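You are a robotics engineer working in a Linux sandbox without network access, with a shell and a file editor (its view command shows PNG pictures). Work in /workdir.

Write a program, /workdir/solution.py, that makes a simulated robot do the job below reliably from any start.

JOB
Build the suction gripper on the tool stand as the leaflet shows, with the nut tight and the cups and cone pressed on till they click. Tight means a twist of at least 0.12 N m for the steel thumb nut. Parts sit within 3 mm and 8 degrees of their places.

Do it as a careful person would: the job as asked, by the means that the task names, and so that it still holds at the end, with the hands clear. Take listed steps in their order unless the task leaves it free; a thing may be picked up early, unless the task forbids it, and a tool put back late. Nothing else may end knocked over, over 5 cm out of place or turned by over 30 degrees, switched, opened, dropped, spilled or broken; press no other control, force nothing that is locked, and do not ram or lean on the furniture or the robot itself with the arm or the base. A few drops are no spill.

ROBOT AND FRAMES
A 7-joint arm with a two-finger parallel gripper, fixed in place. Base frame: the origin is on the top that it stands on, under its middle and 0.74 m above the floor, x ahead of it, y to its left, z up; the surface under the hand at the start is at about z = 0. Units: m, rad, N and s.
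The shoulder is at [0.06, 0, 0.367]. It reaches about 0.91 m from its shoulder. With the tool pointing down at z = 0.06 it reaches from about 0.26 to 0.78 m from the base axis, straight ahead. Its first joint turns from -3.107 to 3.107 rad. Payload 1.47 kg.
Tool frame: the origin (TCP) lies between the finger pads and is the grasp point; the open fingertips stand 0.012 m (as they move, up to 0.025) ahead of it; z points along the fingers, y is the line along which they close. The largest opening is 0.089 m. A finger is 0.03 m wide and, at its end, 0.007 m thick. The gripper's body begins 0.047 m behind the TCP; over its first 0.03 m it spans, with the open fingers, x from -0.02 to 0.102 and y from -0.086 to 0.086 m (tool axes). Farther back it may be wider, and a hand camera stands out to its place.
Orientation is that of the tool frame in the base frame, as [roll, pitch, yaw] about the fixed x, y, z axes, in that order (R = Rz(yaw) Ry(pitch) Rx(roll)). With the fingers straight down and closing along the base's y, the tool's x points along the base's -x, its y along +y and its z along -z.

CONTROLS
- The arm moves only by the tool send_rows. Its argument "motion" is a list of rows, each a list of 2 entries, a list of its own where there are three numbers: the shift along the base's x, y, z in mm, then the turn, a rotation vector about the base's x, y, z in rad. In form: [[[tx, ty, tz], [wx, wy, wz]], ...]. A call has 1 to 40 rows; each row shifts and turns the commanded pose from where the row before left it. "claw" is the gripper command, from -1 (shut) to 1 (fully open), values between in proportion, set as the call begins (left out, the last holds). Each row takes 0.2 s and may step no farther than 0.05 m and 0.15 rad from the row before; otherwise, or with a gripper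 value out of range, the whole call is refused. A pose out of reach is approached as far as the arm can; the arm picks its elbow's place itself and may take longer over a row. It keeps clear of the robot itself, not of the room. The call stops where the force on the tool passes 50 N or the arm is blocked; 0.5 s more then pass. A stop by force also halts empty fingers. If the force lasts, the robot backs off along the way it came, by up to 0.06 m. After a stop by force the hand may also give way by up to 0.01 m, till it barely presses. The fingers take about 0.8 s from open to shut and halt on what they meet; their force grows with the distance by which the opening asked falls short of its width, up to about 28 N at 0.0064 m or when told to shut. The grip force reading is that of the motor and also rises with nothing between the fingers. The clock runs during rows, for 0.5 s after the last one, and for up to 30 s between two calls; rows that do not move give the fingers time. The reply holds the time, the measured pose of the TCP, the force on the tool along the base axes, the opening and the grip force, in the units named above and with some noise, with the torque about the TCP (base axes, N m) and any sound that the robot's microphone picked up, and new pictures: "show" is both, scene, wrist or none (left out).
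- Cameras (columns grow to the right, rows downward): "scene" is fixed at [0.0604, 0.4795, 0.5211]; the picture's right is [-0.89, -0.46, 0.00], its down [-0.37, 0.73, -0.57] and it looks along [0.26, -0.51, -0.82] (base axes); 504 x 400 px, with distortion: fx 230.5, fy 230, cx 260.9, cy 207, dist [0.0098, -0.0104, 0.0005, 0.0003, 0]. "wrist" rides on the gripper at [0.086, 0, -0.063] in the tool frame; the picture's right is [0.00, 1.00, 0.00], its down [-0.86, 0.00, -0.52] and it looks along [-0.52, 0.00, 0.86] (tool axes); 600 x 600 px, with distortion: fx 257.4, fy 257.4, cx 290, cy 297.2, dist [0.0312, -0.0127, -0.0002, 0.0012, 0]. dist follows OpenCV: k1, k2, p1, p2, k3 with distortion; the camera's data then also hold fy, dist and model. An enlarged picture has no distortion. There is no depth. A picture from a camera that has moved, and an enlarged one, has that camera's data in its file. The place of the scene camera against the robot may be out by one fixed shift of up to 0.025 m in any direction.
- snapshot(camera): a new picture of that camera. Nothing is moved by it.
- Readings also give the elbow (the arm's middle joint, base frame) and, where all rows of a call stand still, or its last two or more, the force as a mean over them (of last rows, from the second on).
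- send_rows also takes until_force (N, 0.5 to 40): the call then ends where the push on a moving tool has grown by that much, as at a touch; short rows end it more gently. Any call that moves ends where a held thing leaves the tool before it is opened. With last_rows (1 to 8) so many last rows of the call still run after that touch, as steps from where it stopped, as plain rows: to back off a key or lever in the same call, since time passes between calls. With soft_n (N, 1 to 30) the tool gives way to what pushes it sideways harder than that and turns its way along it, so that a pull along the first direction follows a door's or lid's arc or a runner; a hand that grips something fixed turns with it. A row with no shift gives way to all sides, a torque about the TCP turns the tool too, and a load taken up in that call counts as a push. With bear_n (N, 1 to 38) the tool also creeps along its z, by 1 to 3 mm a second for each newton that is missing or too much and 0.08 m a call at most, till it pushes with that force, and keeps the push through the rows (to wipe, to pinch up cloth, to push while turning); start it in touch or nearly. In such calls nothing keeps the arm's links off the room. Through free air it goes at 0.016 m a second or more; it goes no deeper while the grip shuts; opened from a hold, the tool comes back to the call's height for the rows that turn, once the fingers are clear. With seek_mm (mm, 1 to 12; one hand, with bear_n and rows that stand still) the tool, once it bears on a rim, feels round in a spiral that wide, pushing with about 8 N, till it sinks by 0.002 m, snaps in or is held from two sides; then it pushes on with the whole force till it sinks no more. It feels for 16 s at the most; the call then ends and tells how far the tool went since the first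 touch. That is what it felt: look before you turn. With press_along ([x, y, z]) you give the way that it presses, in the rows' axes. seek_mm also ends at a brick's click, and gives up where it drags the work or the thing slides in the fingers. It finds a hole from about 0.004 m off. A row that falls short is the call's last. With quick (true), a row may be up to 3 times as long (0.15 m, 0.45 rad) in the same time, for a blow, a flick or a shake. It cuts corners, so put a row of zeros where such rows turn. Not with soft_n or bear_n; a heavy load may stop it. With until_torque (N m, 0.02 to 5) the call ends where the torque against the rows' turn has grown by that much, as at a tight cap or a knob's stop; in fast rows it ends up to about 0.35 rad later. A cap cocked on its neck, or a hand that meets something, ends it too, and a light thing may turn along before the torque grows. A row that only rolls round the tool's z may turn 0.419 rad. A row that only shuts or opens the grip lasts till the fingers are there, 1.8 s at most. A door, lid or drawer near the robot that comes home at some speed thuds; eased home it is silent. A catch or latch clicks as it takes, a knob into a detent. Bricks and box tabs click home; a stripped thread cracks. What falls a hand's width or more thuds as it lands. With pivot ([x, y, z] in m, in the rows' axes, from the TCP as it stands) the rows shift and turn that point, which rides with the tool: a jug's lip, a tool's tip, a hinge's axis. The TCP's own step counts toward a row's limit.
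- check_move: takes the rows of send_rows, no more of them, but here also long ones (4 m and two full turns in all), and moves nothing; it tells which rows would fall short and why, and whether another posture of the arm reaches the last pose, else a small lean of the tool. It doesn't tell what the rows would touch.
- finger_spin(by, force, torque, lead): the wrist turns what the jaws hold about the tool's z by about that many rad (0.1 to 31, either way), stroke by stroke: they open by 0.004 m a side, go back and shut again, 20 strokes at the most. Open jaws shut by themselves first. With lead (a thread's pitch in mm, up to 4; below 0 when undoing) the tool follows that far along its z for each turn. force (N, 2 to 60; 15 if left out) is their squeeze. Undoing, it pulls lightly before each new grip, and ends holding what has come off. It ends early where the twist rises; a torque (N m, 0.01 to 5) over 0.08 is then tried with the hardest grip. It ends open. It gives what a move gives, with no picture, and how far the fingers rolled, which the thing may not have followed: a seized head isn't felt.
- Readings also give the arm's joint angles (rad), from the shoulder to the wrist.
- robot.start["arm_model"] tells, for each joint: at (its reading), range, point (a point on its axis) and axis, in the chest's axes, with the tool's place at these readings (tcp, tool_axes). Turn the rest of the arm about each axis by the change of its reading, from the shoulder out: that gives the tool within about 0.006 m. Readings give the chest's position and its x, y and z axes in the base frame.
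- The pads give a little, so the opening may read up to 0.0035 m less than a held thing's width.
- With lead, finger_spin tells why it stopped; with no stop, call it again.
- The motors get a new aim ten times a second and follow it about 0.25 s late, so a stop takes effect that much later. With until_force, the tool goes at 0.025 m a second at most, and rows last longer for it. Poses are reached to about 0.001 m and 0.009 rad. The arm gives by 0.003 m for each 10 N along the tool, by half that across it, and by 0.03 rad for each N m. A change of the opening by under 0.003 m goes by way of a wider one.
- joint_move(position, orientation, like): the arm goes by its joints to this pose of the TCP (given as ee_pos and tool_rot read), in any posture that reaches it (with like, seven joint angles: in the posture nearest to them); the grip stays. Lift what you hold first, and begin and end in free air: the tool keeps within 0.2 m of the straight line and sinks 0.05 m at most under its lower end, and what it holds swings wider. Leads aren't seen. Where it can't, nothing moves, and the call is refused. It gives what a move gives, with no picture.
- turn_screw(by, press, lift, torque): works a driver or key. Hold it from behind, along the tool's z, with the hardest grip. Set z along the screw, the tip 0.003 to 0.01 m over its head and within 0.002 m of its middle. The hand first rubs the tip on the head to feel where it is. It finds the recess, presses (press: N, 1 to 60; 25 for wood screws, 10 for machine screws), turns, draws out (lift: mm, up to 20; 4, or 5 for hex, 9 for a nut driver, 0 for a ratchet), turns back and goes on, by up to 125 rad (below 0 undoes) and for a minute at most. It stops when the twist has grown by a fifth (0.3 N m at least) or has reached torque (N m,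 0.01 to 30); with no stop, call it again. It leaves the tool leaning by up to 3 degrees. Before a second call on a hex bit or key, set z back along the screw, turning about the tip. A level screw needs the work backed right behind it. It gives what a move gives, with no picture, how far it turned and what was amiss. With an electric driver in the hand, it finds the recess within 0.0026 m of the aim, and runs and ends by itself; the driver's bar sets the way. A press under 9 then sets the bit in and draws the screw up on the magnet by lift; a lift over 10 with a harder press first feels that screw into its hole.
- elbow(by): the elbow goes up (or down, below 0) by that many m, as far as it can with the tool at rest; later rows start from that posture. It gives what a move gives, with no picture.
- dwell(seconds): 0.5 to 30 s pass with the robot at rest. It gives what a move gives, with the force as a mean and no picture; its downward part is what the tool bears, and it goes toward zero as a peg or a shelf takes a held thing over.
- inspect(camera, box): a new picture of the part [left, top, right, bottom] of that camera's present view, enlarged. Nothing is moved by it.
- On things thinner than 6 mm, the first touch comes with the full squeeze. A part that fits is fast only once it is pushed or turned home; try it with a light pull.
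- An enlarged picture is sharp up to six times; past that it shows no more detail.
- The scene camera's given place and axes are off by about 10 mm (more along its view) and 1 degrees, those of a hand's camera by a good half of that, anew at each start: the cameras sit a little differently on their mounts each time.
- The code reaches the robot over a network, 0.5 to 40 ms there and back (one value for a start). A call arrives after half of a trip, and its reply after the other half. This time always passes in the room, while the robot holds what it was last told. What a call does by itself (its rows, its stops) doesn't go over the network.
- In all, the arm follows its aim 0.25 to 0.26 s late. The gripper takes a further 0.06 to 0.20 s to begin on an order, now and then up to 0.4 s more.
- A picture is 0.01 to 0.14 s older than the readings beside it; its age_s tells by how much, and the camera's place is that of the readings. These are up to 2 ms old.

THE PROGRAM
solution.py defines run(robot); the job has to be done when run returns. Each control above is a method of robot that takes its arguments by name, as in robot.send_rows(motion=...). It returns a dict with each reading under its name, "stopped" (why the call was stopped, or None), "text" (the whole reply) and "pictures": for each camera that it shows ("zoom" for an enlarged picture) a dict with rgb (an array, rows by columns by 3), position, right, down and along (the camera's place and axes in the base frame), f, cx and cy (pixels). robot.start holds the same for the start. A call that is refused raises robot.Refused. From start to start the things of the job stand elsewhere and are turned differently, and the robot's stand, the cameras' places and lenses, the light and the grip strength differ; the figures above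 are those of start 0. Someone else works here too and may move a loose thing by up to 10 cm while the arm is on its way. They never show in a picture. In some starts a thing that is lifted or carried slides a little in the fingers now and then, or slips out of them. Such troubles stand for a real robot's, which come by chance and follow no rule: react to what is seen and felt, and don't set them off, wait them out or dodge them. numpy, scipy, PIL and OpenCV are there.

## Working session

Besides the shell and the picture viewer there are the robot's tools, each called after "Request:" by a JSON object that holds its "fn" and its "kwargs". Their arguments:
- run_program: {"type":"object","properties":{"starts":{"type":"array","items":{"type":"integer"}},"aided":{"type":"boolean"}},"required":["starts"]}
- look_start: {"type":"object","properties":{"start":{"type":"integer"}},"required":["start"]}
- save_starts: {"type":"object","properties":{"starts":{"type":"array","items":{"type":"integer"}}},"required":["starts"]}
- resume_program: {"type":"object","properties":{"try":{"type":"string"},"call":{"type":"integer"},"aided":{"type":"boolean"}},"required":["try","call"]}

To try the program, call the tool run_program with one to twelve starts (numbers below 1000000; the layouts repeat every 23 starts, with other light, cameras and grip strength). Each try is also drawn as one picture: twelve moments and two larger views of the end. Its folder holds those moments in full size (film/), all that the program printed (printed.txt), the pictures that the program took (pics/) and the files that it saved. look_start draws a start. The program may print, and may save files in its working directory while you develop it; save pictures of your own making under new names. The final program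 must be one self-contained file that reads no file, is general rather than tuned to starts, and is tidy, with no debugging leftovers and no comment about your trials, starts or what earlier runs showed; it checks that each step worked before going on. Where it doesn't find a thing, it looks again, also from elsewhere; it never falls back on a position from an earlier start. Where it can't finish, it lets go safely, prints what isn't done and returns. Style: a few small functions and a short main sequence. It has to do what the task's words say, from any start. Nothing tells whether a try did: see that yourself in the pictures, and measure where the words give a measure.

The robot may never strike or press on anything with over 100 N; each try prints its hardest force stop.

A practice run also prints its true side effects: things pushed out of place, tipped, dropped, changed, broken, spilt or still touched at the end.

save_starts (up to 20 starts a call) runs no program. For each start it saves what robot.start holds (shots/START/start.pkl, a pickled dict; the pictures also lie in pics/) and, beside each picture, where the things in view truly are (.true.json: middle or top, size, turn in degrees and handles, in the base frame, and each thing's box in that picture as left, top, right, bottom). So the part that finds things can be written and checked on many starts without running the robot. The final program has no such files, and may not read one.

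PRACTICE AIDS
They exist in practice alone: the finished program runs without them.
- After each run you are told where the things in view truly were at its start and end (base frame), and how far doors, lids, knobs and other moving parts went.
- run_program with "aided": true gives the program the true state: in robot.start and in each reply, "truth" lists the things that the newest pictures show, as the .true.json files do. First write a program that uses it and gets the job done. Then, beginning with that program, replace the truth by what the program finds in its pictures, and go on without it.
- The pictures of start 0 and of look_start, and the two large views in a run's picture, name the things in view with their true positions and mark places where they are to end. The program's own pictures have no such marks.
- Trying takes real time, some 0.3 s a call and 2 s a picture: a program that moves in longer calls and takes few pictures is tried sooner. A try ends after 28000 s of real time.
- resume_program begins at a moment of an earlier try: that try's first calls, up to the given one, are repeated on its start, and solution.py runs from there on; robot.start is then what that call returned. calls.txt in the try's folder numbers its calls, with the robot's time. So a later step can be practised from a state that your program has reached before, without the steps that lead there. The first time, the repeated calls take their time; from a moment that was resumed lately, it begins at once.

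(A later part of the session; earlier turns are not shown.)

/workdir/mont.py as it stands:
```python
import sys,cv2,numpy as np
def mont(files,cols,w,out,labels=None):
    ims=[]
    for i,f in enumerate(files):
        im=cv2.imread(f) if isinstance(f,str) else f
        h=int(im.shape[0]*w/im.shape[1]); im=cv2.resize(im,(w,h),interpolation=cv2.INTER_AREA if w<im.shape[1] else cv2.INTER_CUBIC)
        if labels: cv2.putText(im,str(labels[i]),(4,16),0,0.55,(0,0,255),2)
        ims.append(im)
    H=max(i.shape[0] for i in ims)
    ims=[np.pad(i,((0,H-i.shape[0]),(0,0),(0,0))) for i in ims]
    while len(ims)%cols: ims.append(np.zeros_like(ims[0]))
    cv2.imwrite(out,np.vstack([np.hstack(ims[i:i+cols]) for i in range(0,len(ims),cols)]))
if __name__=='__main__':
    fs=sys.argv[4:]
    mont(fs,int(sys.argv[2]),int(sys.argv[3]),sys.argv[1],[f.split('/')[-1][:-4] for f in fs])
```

View /workdir/view/a.png

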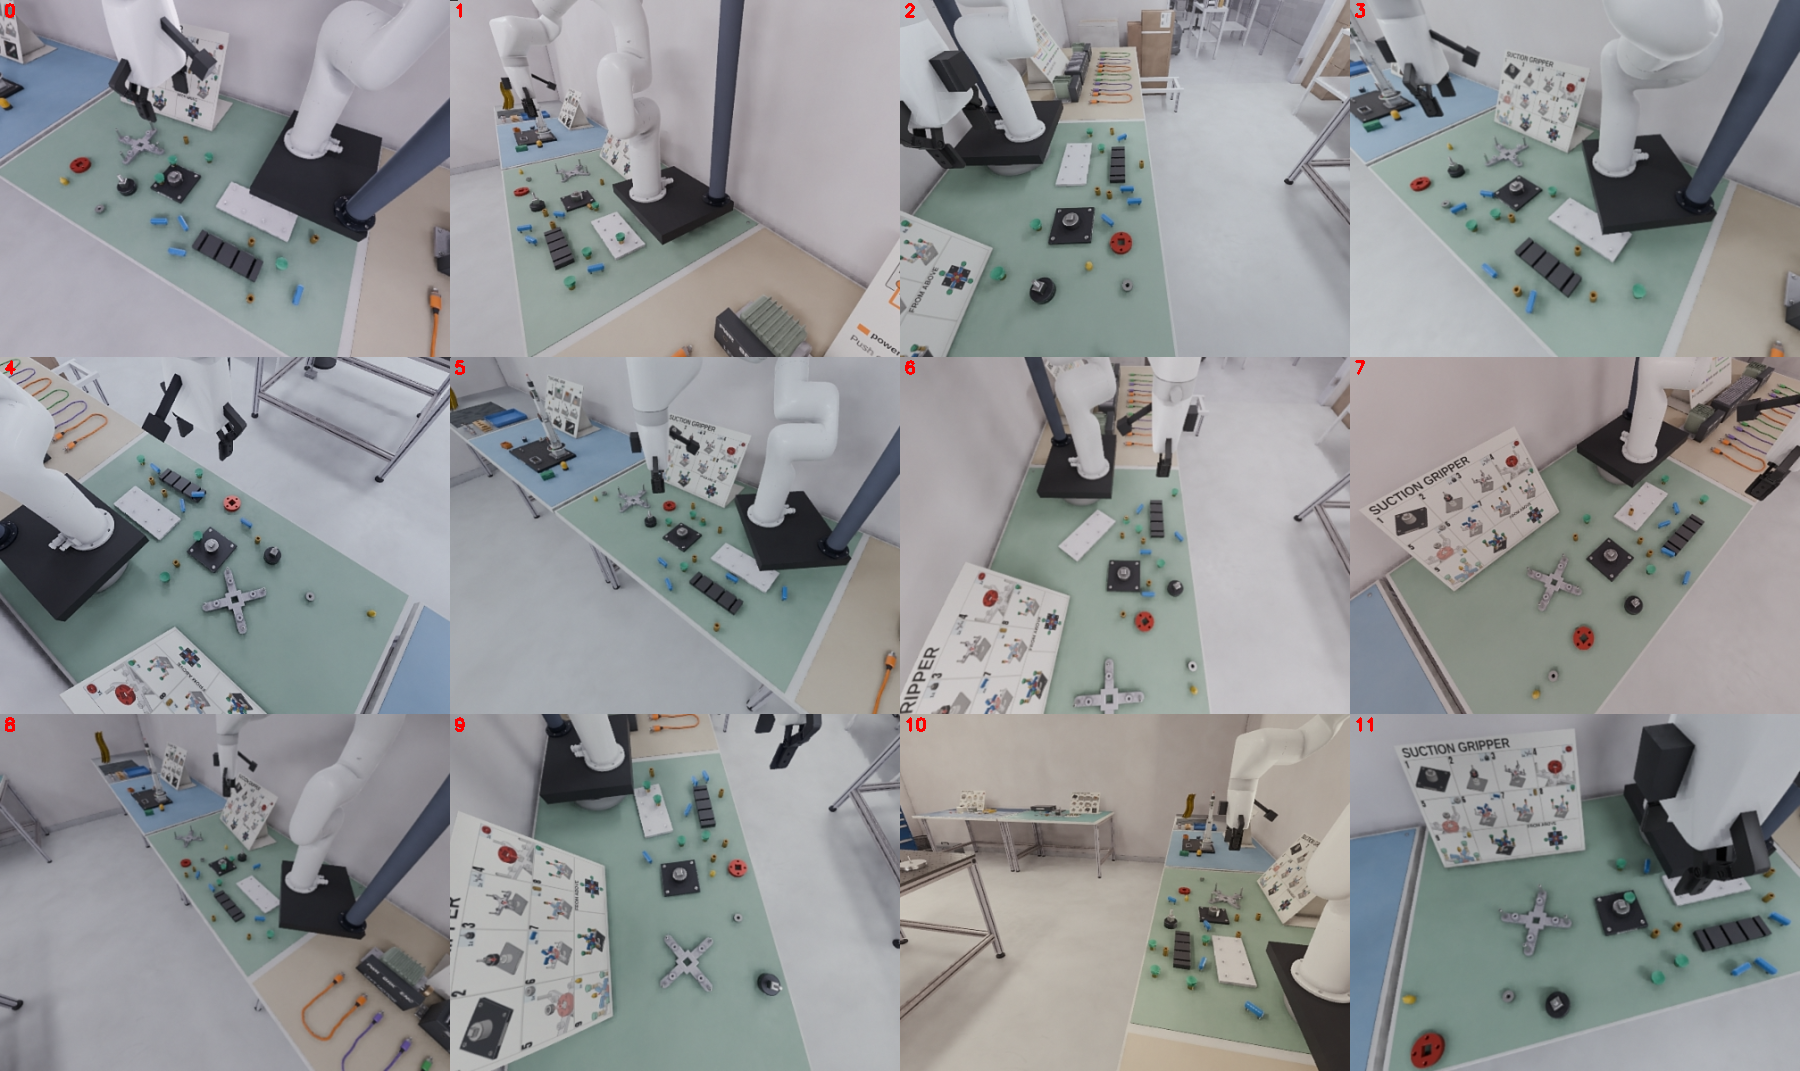

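View /workdir/view/b.png

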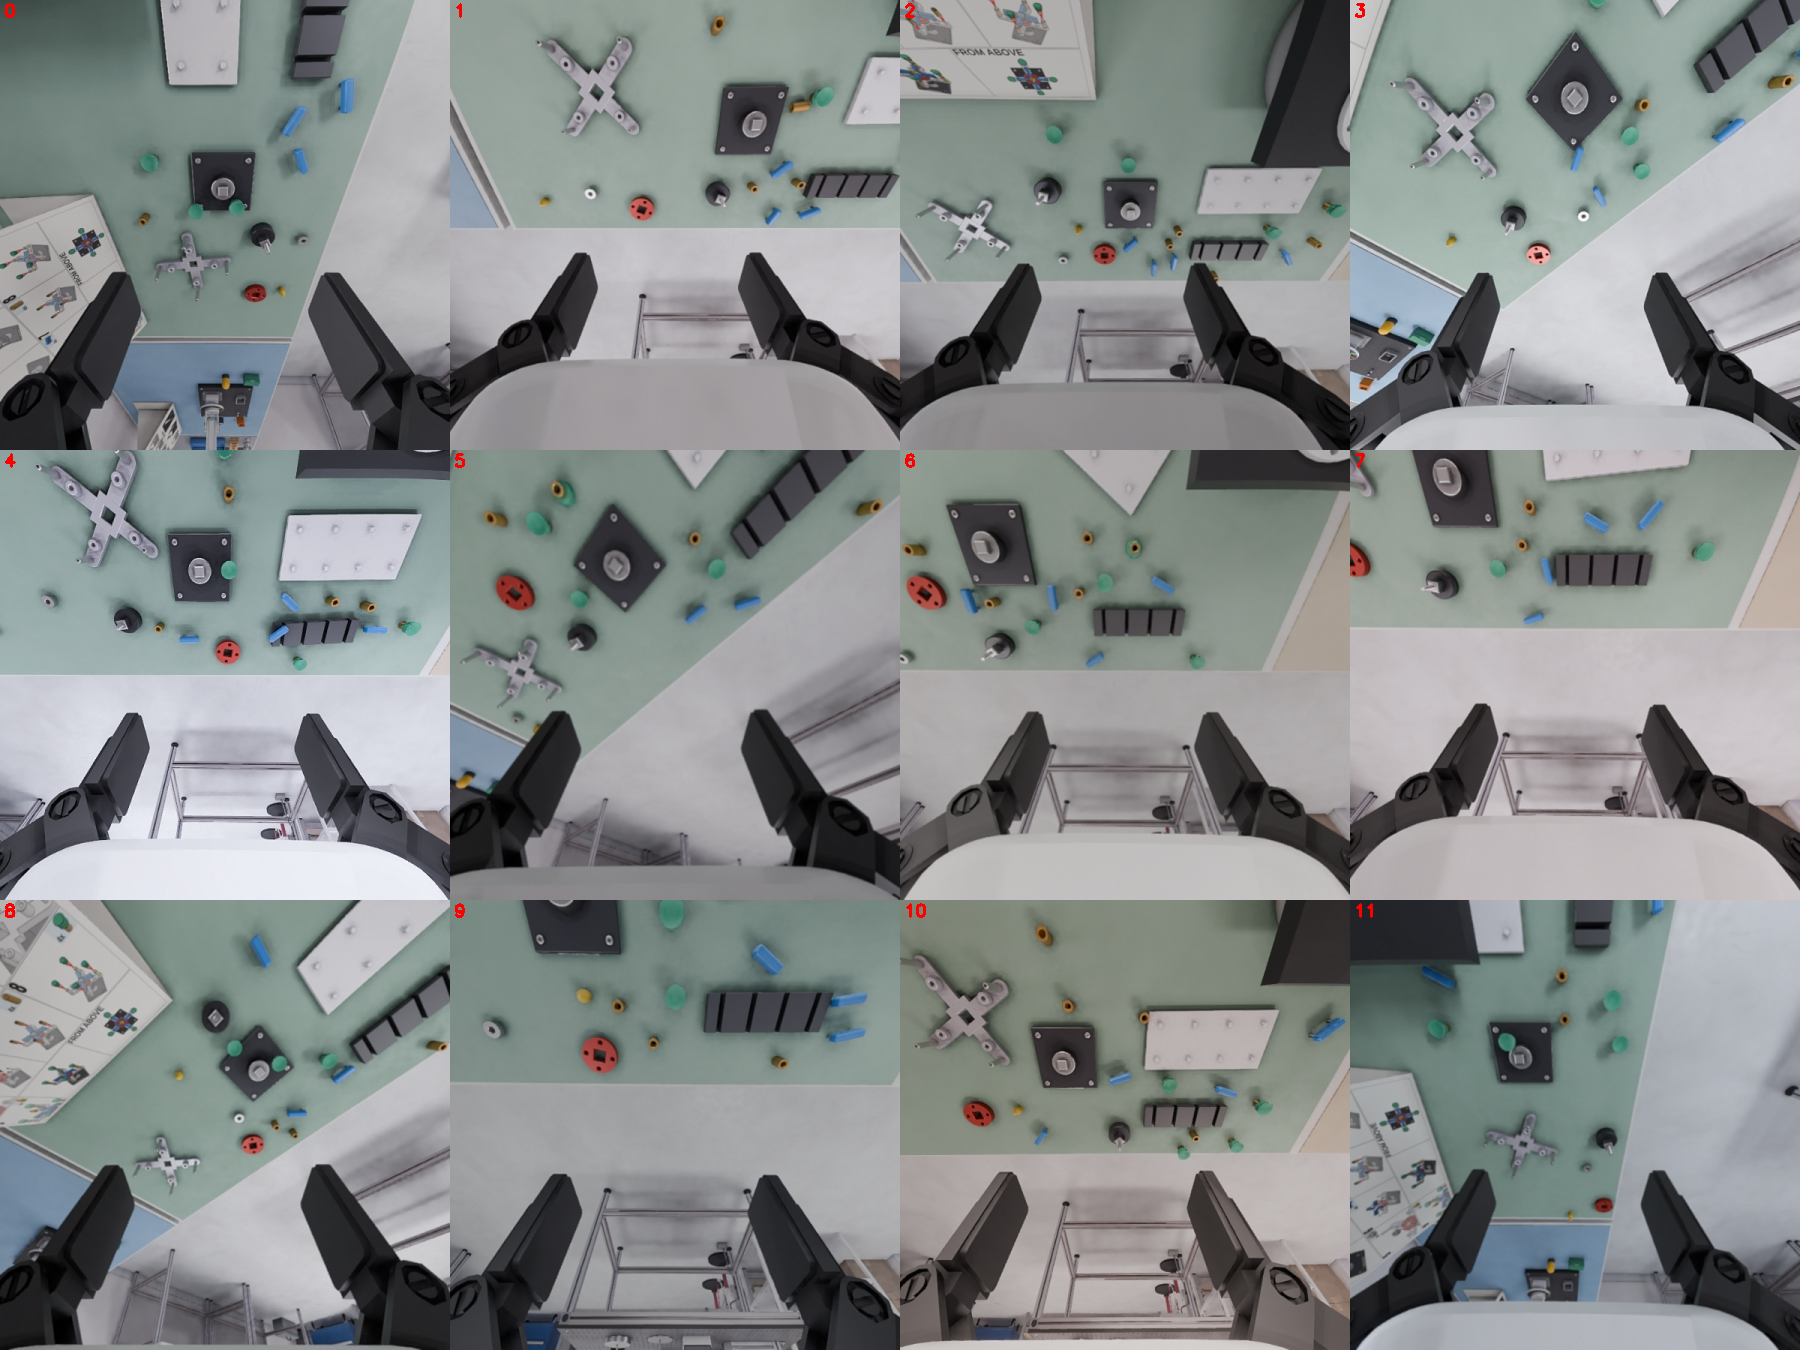

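```bash
cd /workdir; cat > base.py <<'E'
import numpy as np, cv2, pickle, time
from scipy.spatial.transform import Rotation as Ro
DOWN=np.diag([-1.,1,-1])
def Rz(a): return Ro.from_rotvec([0,0,a]).as_matrix()
def Rv(v): return Ro.from_rotvec(v).as_matrix()
class Arm:
    def __init__(s,robot):
        s.r=robot; s.last=robot.start; s.sync()
    def sync(s):
        s.p=np.array(s.last['ee_pos']); s.R=Ro.from_euler('xyz',s.last['tool_rot']).as_matrix()
    def pose(s): return np.array(s.last['ee_pos']),Ro.from_euler('xyz',s.last['tool_rot']).as_matrix()
    def rows(s,p,R,step=0.045,turn=0.14):
        d=np.array(p)-s.p; w=Ro.from_matrix(R@s.R.T).as_rotvec()
        n=int(max(1,np.ceil(np.linalg.norm(d)/step),np.ceil(np.linalg.norm(w)/turn)))
        return [[list(d*1000/n),list(w/n)]]*n
    def go(s,p,R=None,step=0.045,turn=0.14,**k):
        R=s.R if R is None else R
        s.last=s.r.send_rows(motion=s.rows(p,R,step,turn),**k)
        s.p=np.array(p,float); s.R=R
        if s.last['stopped']: print('STOP',s.last['stopped']); s.sync()
        return s.last
    def jm(s,p,R,**k):
        s.last=s.r.joint_move(position=list(map(float,p)),orientation=list(Ro.from_matrix(R).as_euler('xyz')),**k); s.sync(); return s.last
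CAM=np.array([0.086,0,-0.0635]); AL=np.array([-0.517,0,0.856])
def lookpose(target,yaw,dist,elev):
    """camera looks at target; yaw = horizontal heading of view; elev = angle below the horizon"""
    R=Rz(yaw)@Rv([0,elev-np.radians(58.9),0])@DOWN
    a=R@AL
    return np.array(target)-a*dist-R@CAM,R
def proj(c,P):
    d=np.array(P)-c['position']; z=d@c['along']
    return np.array([c['cx']+c['f']*(d@c['right'])/z,c['cy']+c['f']*(d@c['down'])/z])
E
cat base.py > solution.py; cat >> solution.py <<'E'
def run(robot):
    a=Arm(robot)
    print([m for m in dir(robot) if not m.startswith('_')])
    r=robot.inspect(camera='scene',box=[40,0,280,180]); print(r['text']); print({k:(v if k!='rgb' else v.shape) for k,v in r['pictures']['zoom'].items()})
    for b in ([45,40,135,130],[120,25,210,115],[180,10,270,100],[70,85,160,175],[130,80,220,170],[185,70,275,160]):
        robot.inspect(camera='scene',box=b)
    r=robot.inspect(camera='wrist',box=[180,150,280,250]); print(r['text']); print({k:(v if k!='rgb' else v.shape) for k,v in r['pictures']['zoom'].items()})
    print(r.keys()); print(len(r['truth']))
E
```

```text
(no output)
```

Request:
{"fn": "run_program", "kwargs": {"starts": [11], "aided": true}}

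```text
start 11: the program ran to its end; ended at 0 s after 8 calls; force stops 0; side effects: none; picture: runs/004_start11/film.png
truly, at the start (base frame, m): wrist adapter middle [0.455, 0.423, 0.036], turned -161.0 degrees; gripper cross middle [0.476, 0.219, 0.025], turned 160.0 degrees; vacuum manifold middle [0.712, 0.443, 0.007], turned 92.0 degrees; filter sleeve middle [0.203, 0.325, 0.013], turned -55.0 degrees; air bridge middle [0.057, 0.446, 0.014], turned 13.0 degrees; filter sleeve middle [-0.12, 0.3, 0.013], turned -144.0 degrees; air bridge middle [0.001, 0.452, 0.014], turned 120.0 degrees; filter sleeve middle [-0.174, 0.23, 0.013], turned 7.0 degrees; air bridge middle [0.146, 0.13, 0.014], turned -117.0 degrees; filter sleeve middle [0.144, 0.321, 0.013], turned -36.0 degrees; air bridge middle [-0.104, 0.361, 0.014], turned 127.0 degrees; steel thumb nut middle [0.554, 0.383, 0.007], turned 51.0 degrees; centring cone middle [0.76, 0.34, 0.014], turned -165.0 degrees; suction cup middle [0.236, 0.226, 0.025], turned 12.0 degrees; suction cup middle [0.24, 0.422, 0.015], turned 40.0 degrees; suction cup middle [0.176, 0.401, 0.015], turned -111.0 degrees
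truly, at the end (base frame, m): wrist adapter middle [0.455, 0.423, 0.036], turned -161.0 degrees; gripper cross middle [0.476, 0.219, 0.025], turned 160.0 degrees; vacuum manifold middle [0.712, 0.443, 0.007], turned 92.0 degrees; filter sleeve middle [0.203, 0.325, 0.013], turned -55.0 degrees; air bridge middle [0.057, 0.446, 0.014], turned 13.0 degrees; filter sleeve middle [-0.12, 0.3, 0.013], turned -144.0 degrees; air bridge middle [0.001, 0.452, 0.014], turned 120.0 degrees; filter sleeve middle [-0.174, 0.23, 0.013], turned 7.0 degrees; air bridge middle [0.146, 0.13, 0.014], turned -117.0 degrees; filter sleeve middle [0.144, 0.321, 0.013], turned -36.0 degrees; air bridge middle [-0.104, 0.361, 0.014], turned 127.0 degrees; steel thumb nut middle [0.554, 0.383, 0.007], turned 51.0 degrees; centring cone middle [0.76, 0.34, 0.014], turned -165.0 degrees; suction cup middle [0.236, 0.226, 0.025], turned 12.0 degrees; suction cup middle [0.24, 0.422, 0.015], turned 40.0 degrees; suction cup middle [0.176, 0.401, 0.015], turned -111.0 degrees
['Refused', 'start']
2.08 times; it has an f, cx and cy of its own
{'position': array([0.3952, 0.4803, 0.5195]), 'right': array([-0.9713,  0.2378,  0.    ]), 'down': array([ 0.2053,  0.8384, -0.5049]), 'along': array([-0.1201, -0.4904, -0.8632]), 'f': 514.8, 'cx': 464.2, 'cy': 441.2, 'age_s': 0.054, 'rgb': (396, 504, 3)}
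6.03 times; it has an f, cx and cy of its own
{'position': array([0.1879, 0.3334, 0.3901]), 'right': array([-0.0014,  1.    , -0.0011]), 'down': array([0.8562, 0.0018, 0.5166]), 'along': array([ 5.166e-01, -3.000e-04, -8.562e-01]), 'f': 1551.9, 'cx': 660.1, 'cy': 881.1, 'age_s': 0.022, 'rgb': (600, 600, 3)}
dict_keys(['stopped', 'text', '6.03 times; it has an f, cx and cy of its own', 'truth', 'pictures'])
16
```

```bash
cd /workdir; ls runs/004_start11 runs/004_start11/pics; python3 mont.py view/a.png 3 620 $(ls runs/004_start11/pics/*zoom*.png | sed -n 2,7p)
```

```text
runs/004_start11:
calls.txt
film
film.png
pics
printed.txt
solution.py

runs/004_start11/pics:
000_scene.json
000_scene.png
000_wrist.json
000_wrist.png
001_zoom.json
001_zoom.png
002_zoom.json
002_zoom.png
003_zoom.json
003_zoom.png
004_zoom.json
004_zoom.png
005_zoom.json
005_zoom.png
006_zoom.json
006_zoom.png
007_zoom.json
007_zoom.png
008_zoom.json
008_zoom.png
```

View /workdir/view/a.png

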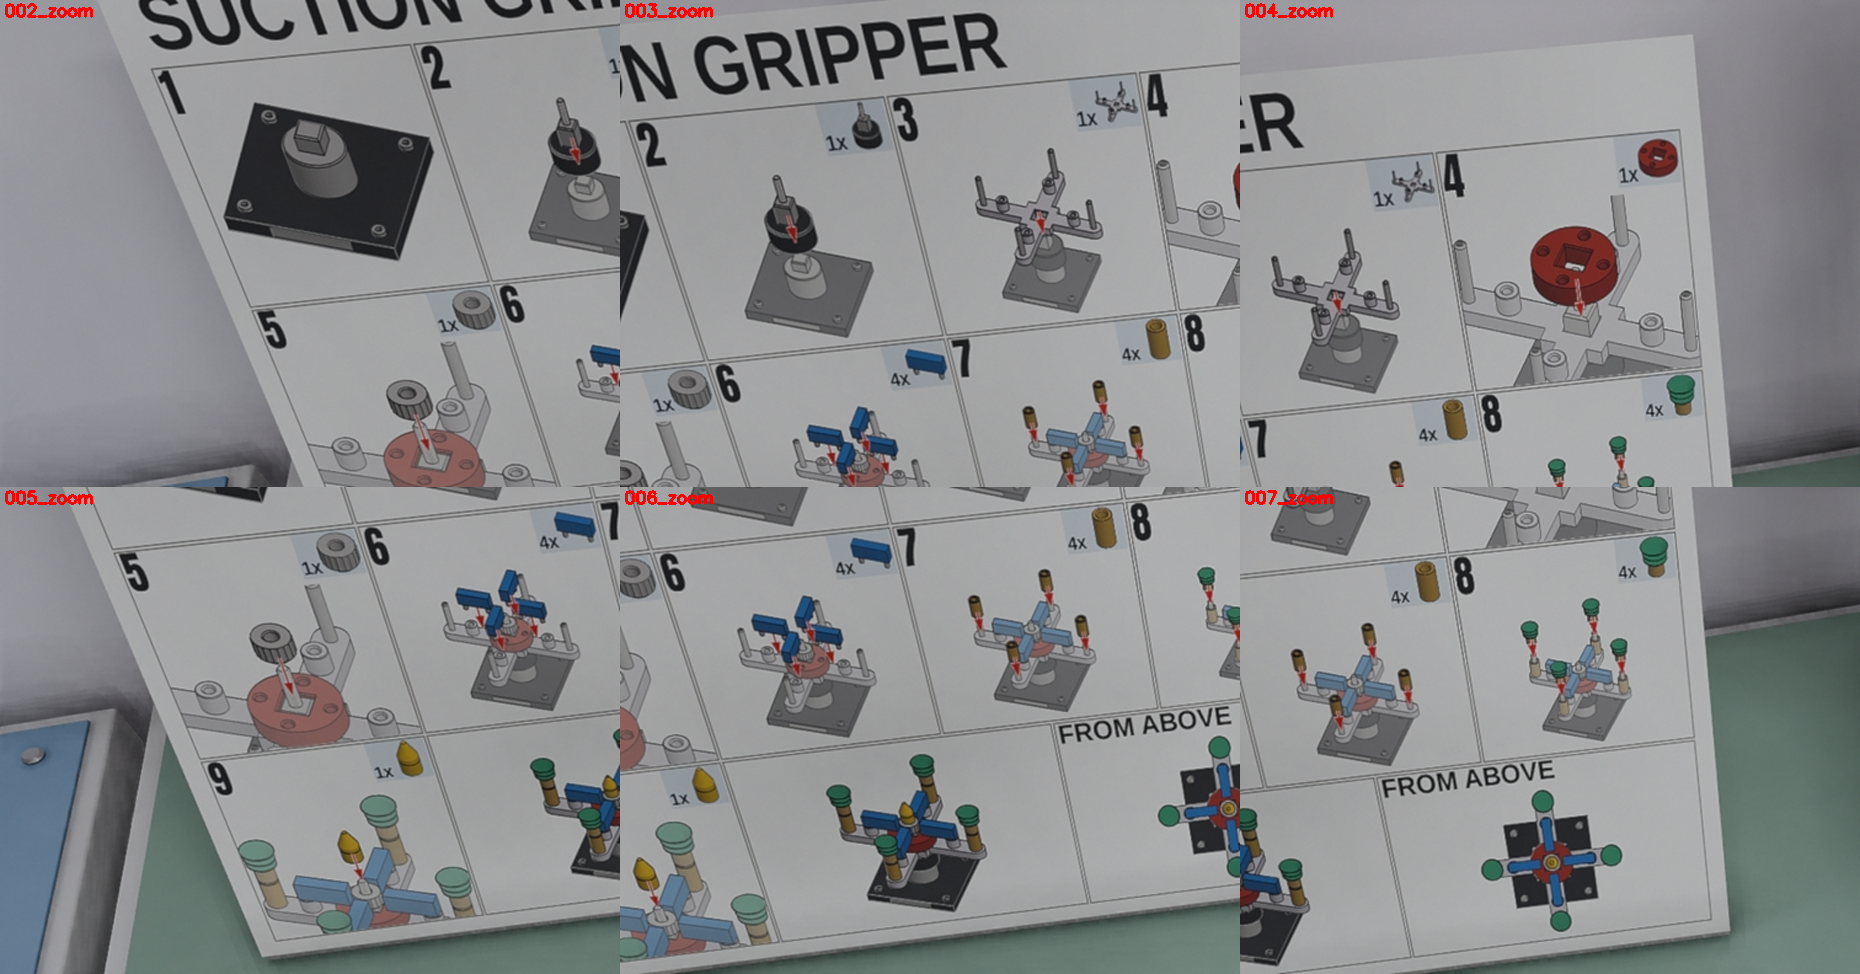

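```bash
cd /workdir; python3 - <<'E'
import json,numpy as np
for s in range(40):
    T=json.load(open(f'/workdir/shots/{s}/pics/000_scene.true.json'))['things']
    o=[(t['name'],t['centre'],t['tilt']) for t in T if t['tilt']!=0 or t['foot_top_z'][0] not in (0,0.01)]
    rr=[np.hypot(*t['centre'][:2]) for t in T]
    P=np.array([t['centre'][:2] for t in T]); D=np.linalg.norm(P[:,None]-P[None],axis=2)+np.eye(len(P))
    i,j=np.unravel_index(D.argmin(),D.shape)
    print(s,'rmin %.3f %s rmax %.3f %s'%(min(rr),T[np.argmin(rr)]['name'].split()[-1],max(rr),T[np.argmax(rr)]['name'].split()[-1]),'gap %.3f'%D.min(),o)
E
cat base.py > solution.py; cat >> solution.py <<'E'
def run(robot):
    a=Arm(robot)
    T=robot.start['truth']
    def find(n,k=0): return [t for t in T if t['name']==n][k]
    items=[('stand',[0.385,-0.035,0.03],0.13)]
    for n,k in(('wrist adapter',0),('gripper cross',0),('vacuum manifold',0),('steel thumb nut',0),('centring cone',0)):
        t=find(n,k); items.append((n,t['centre'],max(t['size'])*1.3+0.012))
    items+=[('bridge',[0.52,0.04,0.014],0.07),('sleeve',[0.367,0.094,0.013],0.05),('cup',[0.468,0.11,0.015],0.05)]
    out=[]
    for n,c,sz in items:
        for el,dist in ((88,0.22),(30,0.24)):
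            az=np.arctan2(c[1],c[0])
            p,R=lookpose(c,az,dist,np.radians(el))
            if el==30: p[2]+=0.04
            try:
                a.go(a.p+[0,0,max(0,0.2-a.p[2])]); a.go([p[0],p[1],max(p[2],0.2)],R); r=a.go(p,R,show='wrist')
            except robot.Refused as e: print(e); continue
            cam=r['pictures']['wrist']; u=proj(cam,c); h=max(50,sz/2/np.linalg.norm(c-cam['position'])*257)
            z=robot.inspect(camera='wrist',box=[int(u[0]-h),int(u[1]-h),int(u[0]+h),int(u[1]+h)])
            print(n,el,np.round(p,3),r['ee_pos'])
            out.append((n,el,r,z))
    print(r['text'])
    pickle.dump(out,open('parts.pkl','wb'))
E
```

```text
0 rmin 0.235 sleeve rmax 0.768 cone gap 0.064 []
1 rmin 0.218 cup rmax 0.798 cone gap 0.028 [('filter sleeve', [0.22, -0.18, 0.008], 90)]
2 rmin 0.272 cup rmax 0.731 cross gap 0.039 []
3 rmin 0.250 cup rmax 0.698 cone gap 0.040 []
4 rmin 0.257 sleeve rmax 0.808 cone gap 0.056 [('air bridge', [0.362, -0.104, 0.02], 0)]
5 rmin 0.212 sleeve rmax 0.785 cone gap 0.053 [('suction cup', [0.271, -0.08, 0.015], 180)]
6 rmin 0.282 bridge rmax 0.823 cone gap 0.038 []
7 rmin 0.259 sleeve rmax 0.835 cone gap 0.053 []
8 rmin 0.257 bridge rmax 0.787 cross gap 0.055 []
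9 rmin 0.186 cup rmax 0.854 adapter gap 0.050 [('air bridge', [0.349, -0.047, 0.016], 10)]
10 rmin 0.199 bridge rmax 0.822 nut gap 0.049 []
11 rmin 0.195 bridge rmax 0.839 manifold gap 0.056 [('suction cup', [0.236, 0.226, 0.025], 2)]
12 rmin 0.312 bridge rmax 0.844 manifold gap 0.036 []
13 rmin 0.210 cup rmax 0.713 cone gap 0.063 []
14 rmin 0.164 cup rmax 0.824 cone gap 0.044 []
15 rmin 0.229 manifold rmax 0.657 cross gap 0.048 []
16 rmin 0.256 sleeve rmax 0.745 nut gap 0.061 []
17 rmin 0.212 sleeve rmax 0.646 cross gap 0.051 [('air bridge', [0.354, 0.045, 0.014], 180)]
18 rmin 0.252 cup rmax 0.772 adapter gap 0.046 []
19 rmin 0.240 sleeve rmax 0.763 cone gap 0.048 []
20 rmin 0.294 bridge rmax 0.788 cone gap 0.045 []
21 rmin 0.226 sleeve rmax 0.816 cone gap 0.058 []
22 rmin 0.293 sleeve rmax 0.856 adapter gap 0.049 []
23 rmin 0.235 sleeve rmax 0.768 cone gap 0.064 []
24 rmin 0.198 board rmax 0.632 manifold gap 0.056 []
25 rmin 0.272 cup rmax 0.731 cross gap 0.039 []
26 rmin 0.250 cup rmax 0.698 cone gap 0.040 []
27 rmin 0.257 sleeve rmax 0.808 cone gap 0.056 [('air bridge', [0.362, -0.104, 0.02], 0)]
28 rmin 0.212 sleeve rmax 0.785 cone gap 0.053 [('suction cup', [0.271, -0.08, 0.015], 180)]
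29 rmin 0.282 bridge rmax 0.823 cone gap 0.038 []
30 rmin 0.259 sleeve rmax 0.835 cone gap 0.053 []
31 rmin 0.257 bridge rmax 0.787 cross gap 0.055 []
32 rmin 0.186 cup rmax 0.854 adapter gap 0.050 [('air bridge', [0.349, -0.047, 0.016], 10)]
33 rmin 0.199 bridge rmax 0.822 nut gap 0.049 []
34 rmin 0.195 bridge rmax 0.839 manifold gap 0.055 [('suction cup', [0.236, 0.227, 0.025], 2)]
35 rmin 0.312 bridge rmax 0.844 manifold gap 0.036 []
36 rmin 0.210 cup rmax 0.713 cone gap 0.063 []
37 rmin 0.164 cup rmax 0.824 cone gap 0.044 []
38 rmin 0.229 manifold rmax 0.657 cross gap 0.048 []
39 rmin 0.256 sleeve rmax 0.745 nut gap 0.061 []
```

Request:
{"fn": "run_program", "kwargs": {"starts": [3], "aided": true}}

```text
start 3: the program ran to its end; ended at 71 s after 72 calls; force stops 0; side effects: none; picture: runs/005_start3/film.png
truly, at the start (base frame, m): wrist adapter middle [0.573, -0.138, 0.036], turned 162.0 degrees; gripper cross middle [0.408, -0.214, 0.025], turned 36.0 degrees; vacuum manifold middle [0.675, -0.093, 0.007], turned -79.0 degrees; filter sleeve middle [0.338, 0.295, 0.013], turned -43.0 degrees; air bridge middle [0.448, -0.006, 0.014], turned 162.0 degrees; filter sleeve middle [0.197, 0.219, 0.013], turned 102.0 degrees; air bridge middle [0.52, 0.04, 0.014], turned 30.0 degrees; filter sleeve middle [0.367, 0.094, 0.013], turned 45.0 degrees; air bridge middle [0.308, 0.322, 0.014], turned 74.0 degrees; filter sleeve middle [0.178, 0.329, 0.013], turned 52.0 degrees; air bridge middle [0.404, 0.242, 0.014], turned -43.0 degrees; steel thumb nut middle [0.567, 0.011, 0.007], turned 8.0 degrees; centring cone middle [0.635, -0.29, 0.014], turned -137.0 degrees; suction cup middle [0.25, 0.014, 0.015], turned 118.0 degrees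; suction cup middle [0.081, 0.335, 0.015], turned -154.0 degrees; suction cup middle [0.468, 0.11, 0.015], turned 57.0 degrees
truly, at the end (base frame, m): wrist adapter middle [0.573, -0.138, 0.036], turned 162.0 degrees; gripper cross middle [0.408, -0.214, 0.025], turned 36.0 degrees; vacuum manifold middle [0.675, -0.093, 0.007], turned -79.0 degrees; filter sleeve middle [0.338, 0.295, 0.013], turned -43.0 degrees; air bridge middle [0.448, -0.006, 0.014], turned 162.0 degrees; filter sleeve middle [0.197, 0.219, 0.013], turned 102.0 degrees; air bridge middle [0.52, 0.04, 0.014], turned 30.0 degrees; filter sleeve middle [0.367, 0.094, 0.013], turned 45.0 degrees; air bridge middle [0.308, 0.322, 0.014], turned 74.0 degrees; filter sleeve middle [0.178, 0.329, 0.013], turned 52.0 degrees; air bridge middle [0.404, 0.242, 0.014], turned -43.0 degrees; steel thumb nut middle [0.567, 0.011, 0.007], turned 8.0 degrees; suction cup middle [0.25, 0.014, 0.015], turned 118.0 degrees; suction cup middle [0.081, 0.335, 0.015], turned -154.0 degrees; suction cup middle [0.468, 0.11, 0.015], turned 57.0 degrees; suction cup middle [0.41, 0.079, 0.015], turned -110.0 degrees
stand 88 [ 0.421 -0.038  0.153] [0.4215, -0.0395, 0.1513]
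stand 30 [ 0.283 -0.026  0.176] [0.3222, -0.0289, 0.177]
wrist adapter 88 [ 0.608 -0.147  0.159] [0.5989, -0.1307, 0.1605]
wrist adapter 30 [ 0.474 -0.114  0.182] [0.4643, -0.1013, 0.1825]
gripper cross 88 [ 0.44  -0.231  0.148] [0.4319, -0.2183, 0.149]
gripper cross 30 [ 0.318 -0.167  0.171] [0.3079, -0.153, 0.1706]
vacuum manifold 88 [ 0.711 -0.098  0.13 ] [0.6437, -0.093, 0.1311]
vacuum manifold 30 [ 0.574 -0.079  0.153] [0.5058, -0.0741, 0.1514]
steel thumb nut 88 [0.603 0.012 0.13 ] [0.5349, 0.0148, 0.1286]
steel thumb nut 30 [0.465 0.009 0.153] [0.3981, 0.0134, 0.152]
centring cone 88 [ 0.668 -0.305  0.137] [0.5892, -0.2861, 0.1376]
centring cone 30 [ 0.542 -0.248  0.16 ] [0.463, -0.2303, 0.1609]
bridge 88 [0.556 0.043 0.137] [0.4779, 0.0594, 0.1382]
bridge 30 [0.418 0.032 0.16 ] [0.3598, 0.0513, 0.1829]
sleeve 88 [0.402 0.103 0.136] [0.3424, 0.1224, 0.1562]
sleeve 30 [0.268 0.069 0.159] [0.2657, 0.1013, 0.1816]
cup 88 [0.503 0.118 0.138] [0.5005, 0.1514, 0.1594]
cup 30 [0.369 0.087 0.161] [0.3653, 0.1188, 0.1843]
clock: 70.5
ee_pos: [0.3653, 0.1188, 0.1843]
tool_rot: [3.141, 0.009, -2.922]
wrist_force: [0.2, 0.5, -0.3]
wrist_torque: [0.02, 0.01, 0.03]
grip_width: 0.0886
finger_force: 0.1
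joint angles: [2.016, 1.637, -1.798, 2.606, 1.414, 1.737, 2.325]
elbow: [-0.0205, 0.2874, 0.3579]
joints allow a turn about the tool's z of: [0.698, -6.109]
chest position: [-0.0001, 0.0002, 0.3668]
chest axes: [[1.0, 0.0, 0.0], [0.0, 1.0, 0.0], [0.0, 0.0, 1.0]]
```

```bash
cd /workdir; python3 - <<'E'
import json,pickle
for t in json.load(open(f'/workdir/shots/24/pics/000_scene.true.json'))['things']: print(t['name'],t['centre'],t['size'],t['yaw'],t['foot_top_z'])
o=pickle.load(open('runs/005_start3/parts.pkl','rb'))
for n,el,r,z in o[:8]: print(n,el,r['joint angles'],[l for l in r['text'].split('\n') if l.split(':')[0] not in('clock','ee_pos','tool_rot','wrist_force','wrist_torque','grip_width','finger_force','joint angles','elbow','chest position','chest axes')])
E
head -20 runs/005_start3/calls.txt | cut -c1-200; python3 mont.py view/a.png 6 320 runs/005_start3/pics/*zoom.png; python3 mont.py view/b.png 2 700 shots/24/pics/*.png
```

```text
wrist adapter [0.382, -0.302, 0.036] [0.05, 0.05, 0.071] 163.0 [0.0, 0.071]
gripper cross [0.198, -0.534, 0.025] [0.18, 0.18, 0.05] 47.0 [0.0, 0.05]
vacuum manifold [0.421, -0.472, 0.007] [0.056, 0.056, 0.013] 67.0 [0.0, 0.013]
filter sleeve [0.117, -0.34, 0.013] [0.016, 0.016, 0.026] -24.0 [0.0, 0.026]
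air bridge [0.327, -0.183, 0.014] [0.042, 0.012, 0.027] 132.0 [0.0, 0.027]
filter sleeve [0.366, -0.23, 0.013] [0.016, 0.016, 0.026] 151.0 [0.0, 0.026]
air bridge [0.437, -0.168, 0.014] [0.042, 0.012, 0.027] 158.0 [0.0, 0.027]
filter sleeve [0.358, -0.136, 0.013] [0.016, 0.016, 0.026] 133.0 [0.0, 0.026]
air bridge [0.301, 0.137, 0.014] [0.042, 0.012, 0.027] 159.0 [0.0, 0.027]
air bridge [0.427, -0.09, 0.014] [0.042, 0.012, 0.027] 119.0 [0.0, 0.027]
suction cup [0.368, 0.147, 0.015] [0.027, 0.027, 0.029] -119.0 [0.0, 0.029]
suction cup [0.206, -0.156, 0.015] [0.027, 0.027, 0.029] -87.0 [0.0, 0.029]
suction cup [0.204, 0.078, 0.025] [0.027, 0.027, 0.029] 40.0 [0.01, 0.039]
suction cup [0.303, 0.069, 0.015] [0.027, 0.027, 0.029] -143.0 [0.0, 0.029]
slotted rest [0.365, -0.023, 0.009] [0.172, 0.05, 0.017] 90.0 [0.0, 0.017]
cup board [0.197, 0.02, 0.009] [0.214, 0.096, 0.018] 91.0 [0.0, 0.018]
stand 88 [1.093, 1.136, -1.412, 2.068, 0.892, 1.607, 2.4] ["joints allow a turn about the tool's z of: [0.698, -6.109]"]
stand 30 [2.096, 1.314, -1.874, 3.021, 1.421, 1.204, 2.251] ["joints allow a turn about the tool's z of: [0.698, -0.698]"]
wrist adapter 88 [0.066, 1.372, -1.091, 0.632, 0.89, 2.079, 2.826] ["joints allow a turn about the tool's z of: [0.175, -6.109]"]
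wrist adapter 30 [1.443, 1.164, -1.627, 2.601, 1.646, 1.033, 2.084] ["joints allow a turn about the tool's z of: [0.873, -5.236]"]
gripper cross 88 [0.375, 1.218, -1.286, 1.63, 0.827, 1.791, 2.463] ["joints allow a turn about the tool's z of: [0.698, -6.109]"]
gripper cross 30 [1.644, 1.223, -1.777, 3.028, 1.66, 1.033, 2.08] ["joints allow a turn about the tool's z of: [0.873, -5.061]"]
vacuum manifold 88 [0.173, 1.398, -1.122, 0.675, 0.965, 1.902, 2.864] ["joints allow a turn about the tool's z of: [0.175, -6.109]"]
vacuum manifold 30 [1.405, 1.066, -1.422, 2.543, 1.951, 0.822, 1.916] ["joints allow a turn about the tool's z of: [2.967, -5.236]"]
1 0.7 s send_rows
2 2.0 s send_rows
3 2.9 s send_rows
4 2.9 s inspect
5 3.9 s send_rows
6 5.5 s send_rows
7 6.3 s send_rows
8 6.3 s inspect
9 7.0 s send_rows
10 9.4 s send_rows
11 10.2 s send_rows
12 10.2 s inspect
13 11.0 s send_rows
14 13.2 s send_rows
15 13.9 s send_rows
16 13.9 s inspect
17 14.6 s send_rows
18 16.7 s send_rows
19 17.6 s send_rows
20 17.6 s inspect
```

View /workdir/view/a.png

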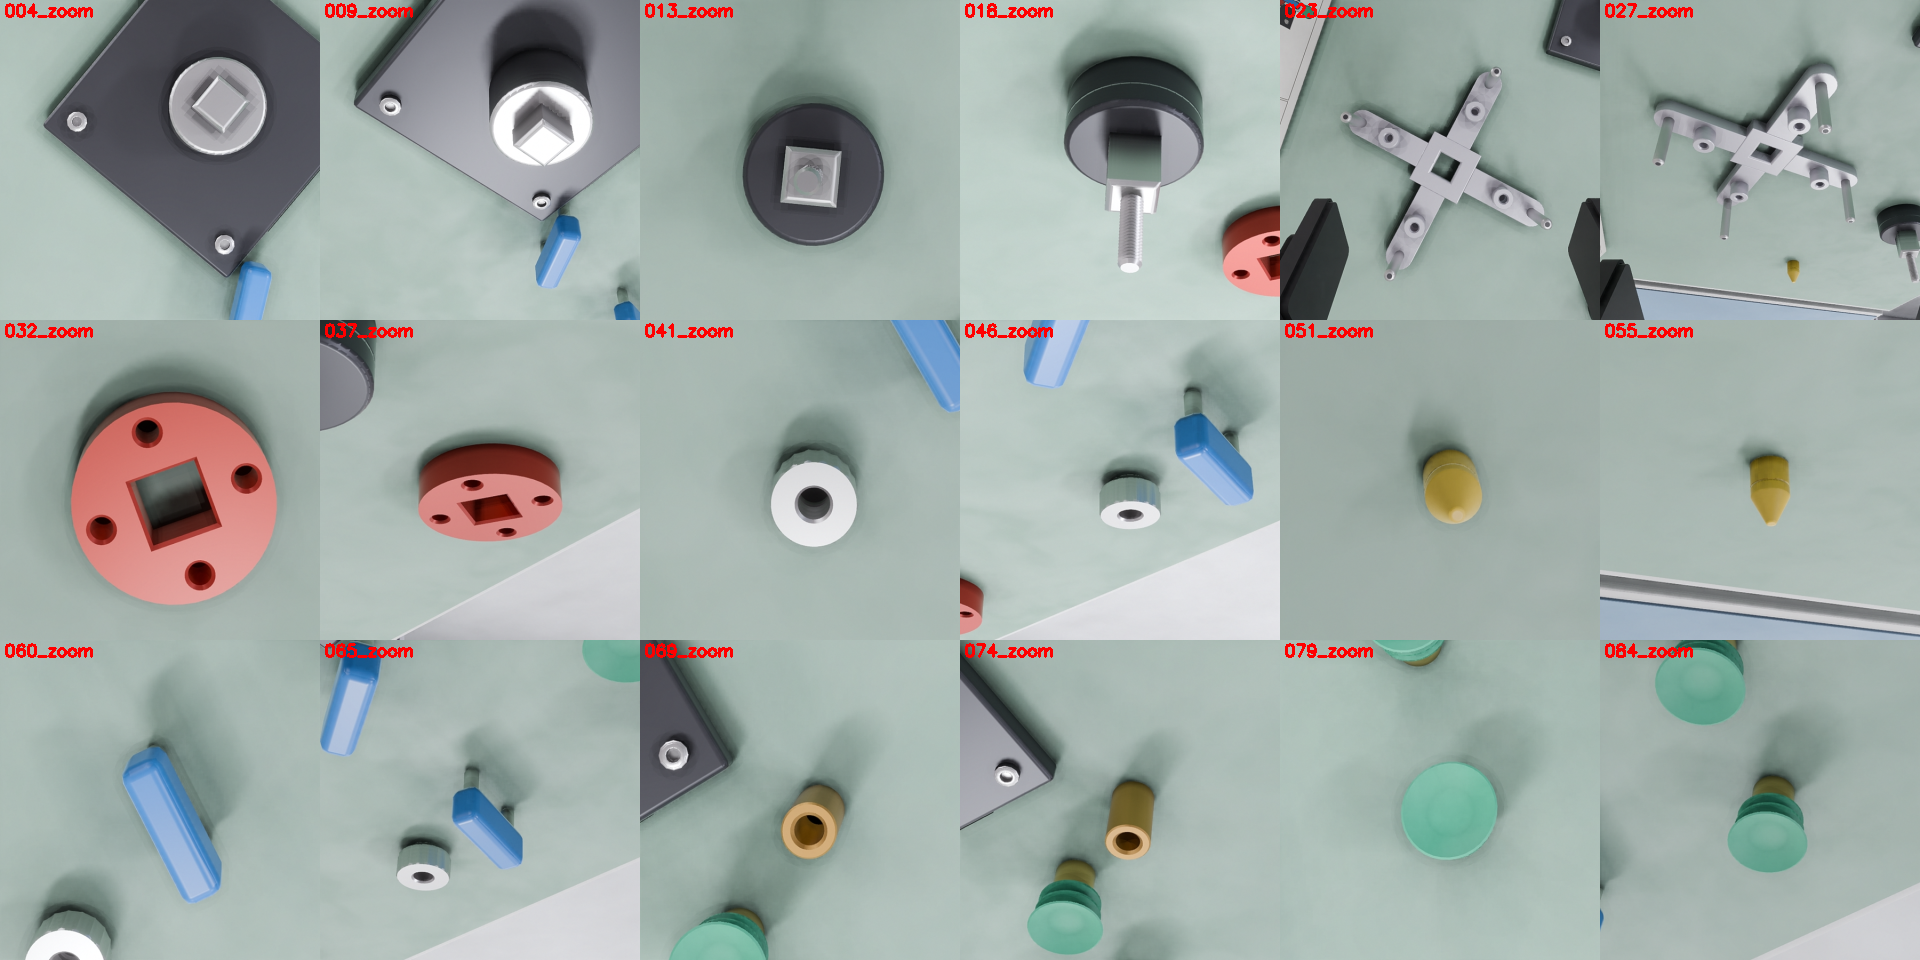

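View /workdir/view/b.png

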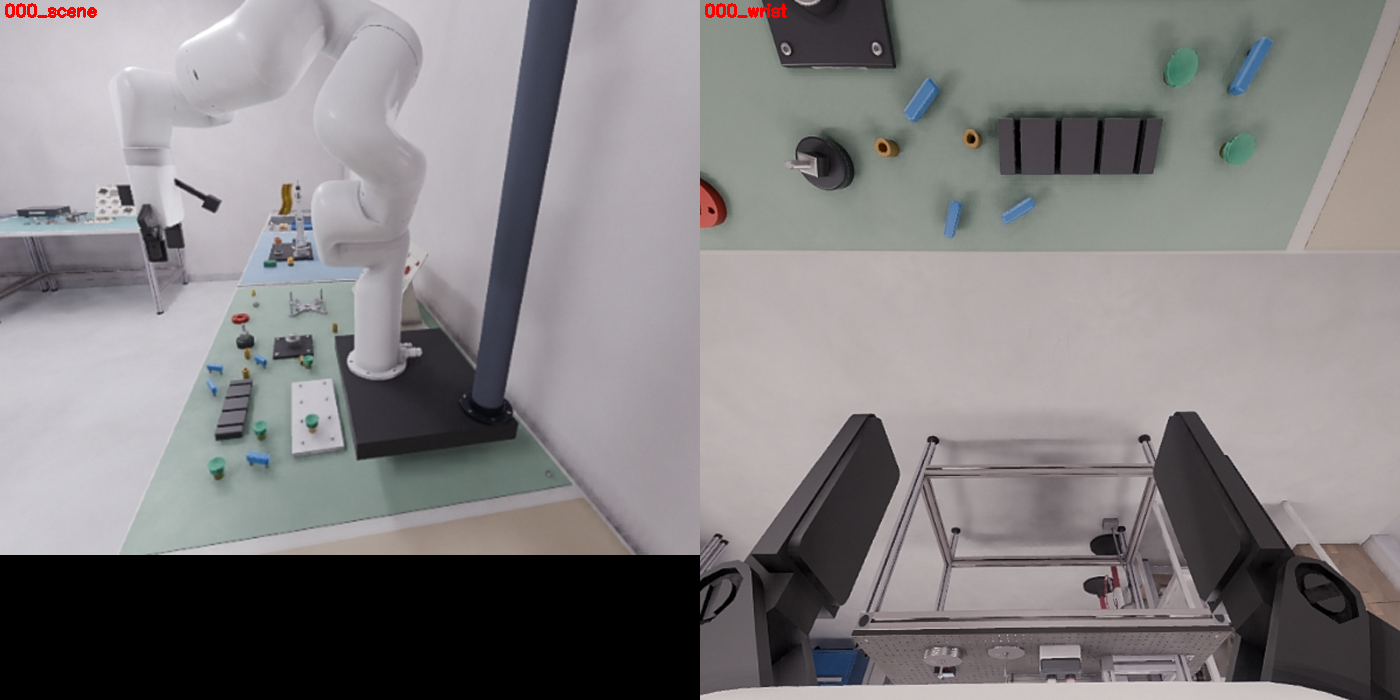

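```bash
cd /workdir; cat >> base.py <<'E'
class Kin:
    def __init__(s,start):
        m=start['arm_model']; c=np.array([0,0,0.367])
        s.at=np.array(m['at']); s.lo,s.hi=np.array(m['range']).T
        s.pt=np.array(m['point'])+c; s.ax=np.array(m['axis']); s.ax/=np.linalg.norm(s.ax,axis=1)[:,None]
        s.tcp=np.array(m['tcp'])+c; s.R0=Ro.from_matrix(np.array(m['tool_axes']).T).as_matrix()
    def fk(s,q):
        R=np.eye(3); t=np.zeros(3); P=[];A=[]
        for i in range(7):
            P.append(R@s.pt[i]+t); A.append(R@s.ax[i])
            Ri=cv2.Rodrigues(s.ax[i]*(q[i]-s.at[i]))[0]
            t=t+R@(s.pt[i]-Ri@s.pt[i]); R=R@Ri
        return R@s.tcp+t,R@s.R0,np.array(P),np.array(A)
    def ik(s,p,R,q=None):
        p=np.array(p)
        if q is None:
            az=np.arctan2(p[1],p[0]-0.06); yaw=np.arctan2(R[0,1],-R[1,1])
            q=np.array([az,0.2,0,1.8,0,1.1,np.clip((az-yaw+np.pi)%(2*np.pi)-np.pi,-2.9,2.9)])
        q=np.array(q,float); W=np.array([1,1,0.3,1,1,1,1])
        for it in range(80):
            t,Rt,P,A=s.fk(q)
            e=np.r_[p-t,0.3*cv2.Rodrigues(R@Rt.T)[0].ravel()]
            if np.abs(e).max()<2e-4: return q
            J=np.vstack([np.cross(A,t-P).T,0.3*A.T])*W
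            dq=W*(J.T@np.linalg.solve(J@J.T+1e-4*np.eye(6),e))
            q=np.clip(q+dq*min(1,0.4/np.abs(dq).max()),s.lo+0.05,s.hi-0.05)
STD=('clock','ee_pos','tool_rot','wrist_force','wrist_torque','grip_width','finger_force','joint angles','elbow','chest position','chest axes',"joints allow a turn about the tool's z of")
def extra(r): return [l for l in r['text'].split('\n') if l.split(':')[0] not in STD]
E
cat base.py > solution.py; cat >> solution.py <<'E'
def run(robot):
    a=Arm(robot); K=Kin(robot.start)
    t,R,P,A=K.fk(np.zeros(7)); print(np.round(t,4),np.round(R,3),np.round(P,4),np.round(A,3))
    def show(tag,r):
        p,R=np.array(r['ee_pos']),Ro.from_euler('xyz',r['tool_rot']).as_matrix()
        print(tag,r['clock'],'err',np.round((p-a.p)*1000,1),np.round(Ro.from_matrix(R@a.R.T).as_rotvec()*1000),'fk',np.round((K.fk(r['joint angles'])[0]-p)*1000,1),np.round(r['joint angles'],2),r['wrist_force'],r['grip_width'],r['finger_force'],r['stopped'],extra(r))
    Z=[[0,0,0],[0,0,0]]
    R=Rz(np.pi)@DOWN; p=np.array([0.33,-0.125,0.2]); q=K.ik(p,R); print(q)
    r=a.jm(p,R,like=list(q)); a.p=p;a.R=R; show('jm',r)
    for i in range(2): show('dwell',robot.dwell(seconds=0.5))
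    for i in range(2): show('zero',robot.send_rows(motion=[Z]))
    for d in ([0,0,-0.1],[0.0003,0,0],[0.0003,0,0],[0,0.0003,0],[0,-0.0006,0],[0.1,0,0],[0,0.1,0],[-0.1,-0.1,0]):
        show('go'+str(d),a.go(a.p+d)); show(' zero',robot.send_rows(motion=[Z]))
    show('turn',a.go(a.p,Rz(1.5)@a.R)); show('turn',a.go(a.p,Rz(-1.5)@a.R))
    print(robot.check_move(motion=[[[300,0,0],[0,0,0]],[[300,0,0],[0,0,0]]]))
    print(robot.check_move(motion=[[[30,0,0],[0,0,0]]]))
    print(robot.check_move(motion=[[[-200,100,0],[0,0,0]]]))
    a.go([0.52,-0.05,0.1]); a.go(a.p,Rz(-0.6)@a.R)
    for c in (1,0.6,0.2,-0.2,-0.5,-0.8,-1):
        a.go([0.52,-0.05,0.035],claw=c); show('open',robot.send_rows(motion=[Z]*2))
        r=a.go([0.52,-0.05,0.005],step=0.001,until_force=3); a.sync(); print(c,r['ee_pos']); show('touch',r)
        r=robot.dwell(seconds=0.5); print(r['ee_pos'],r['wrist_force'],extra(r))
    a.go([0.52,-0.05,0.1])
E
```

```text
(no output)
```

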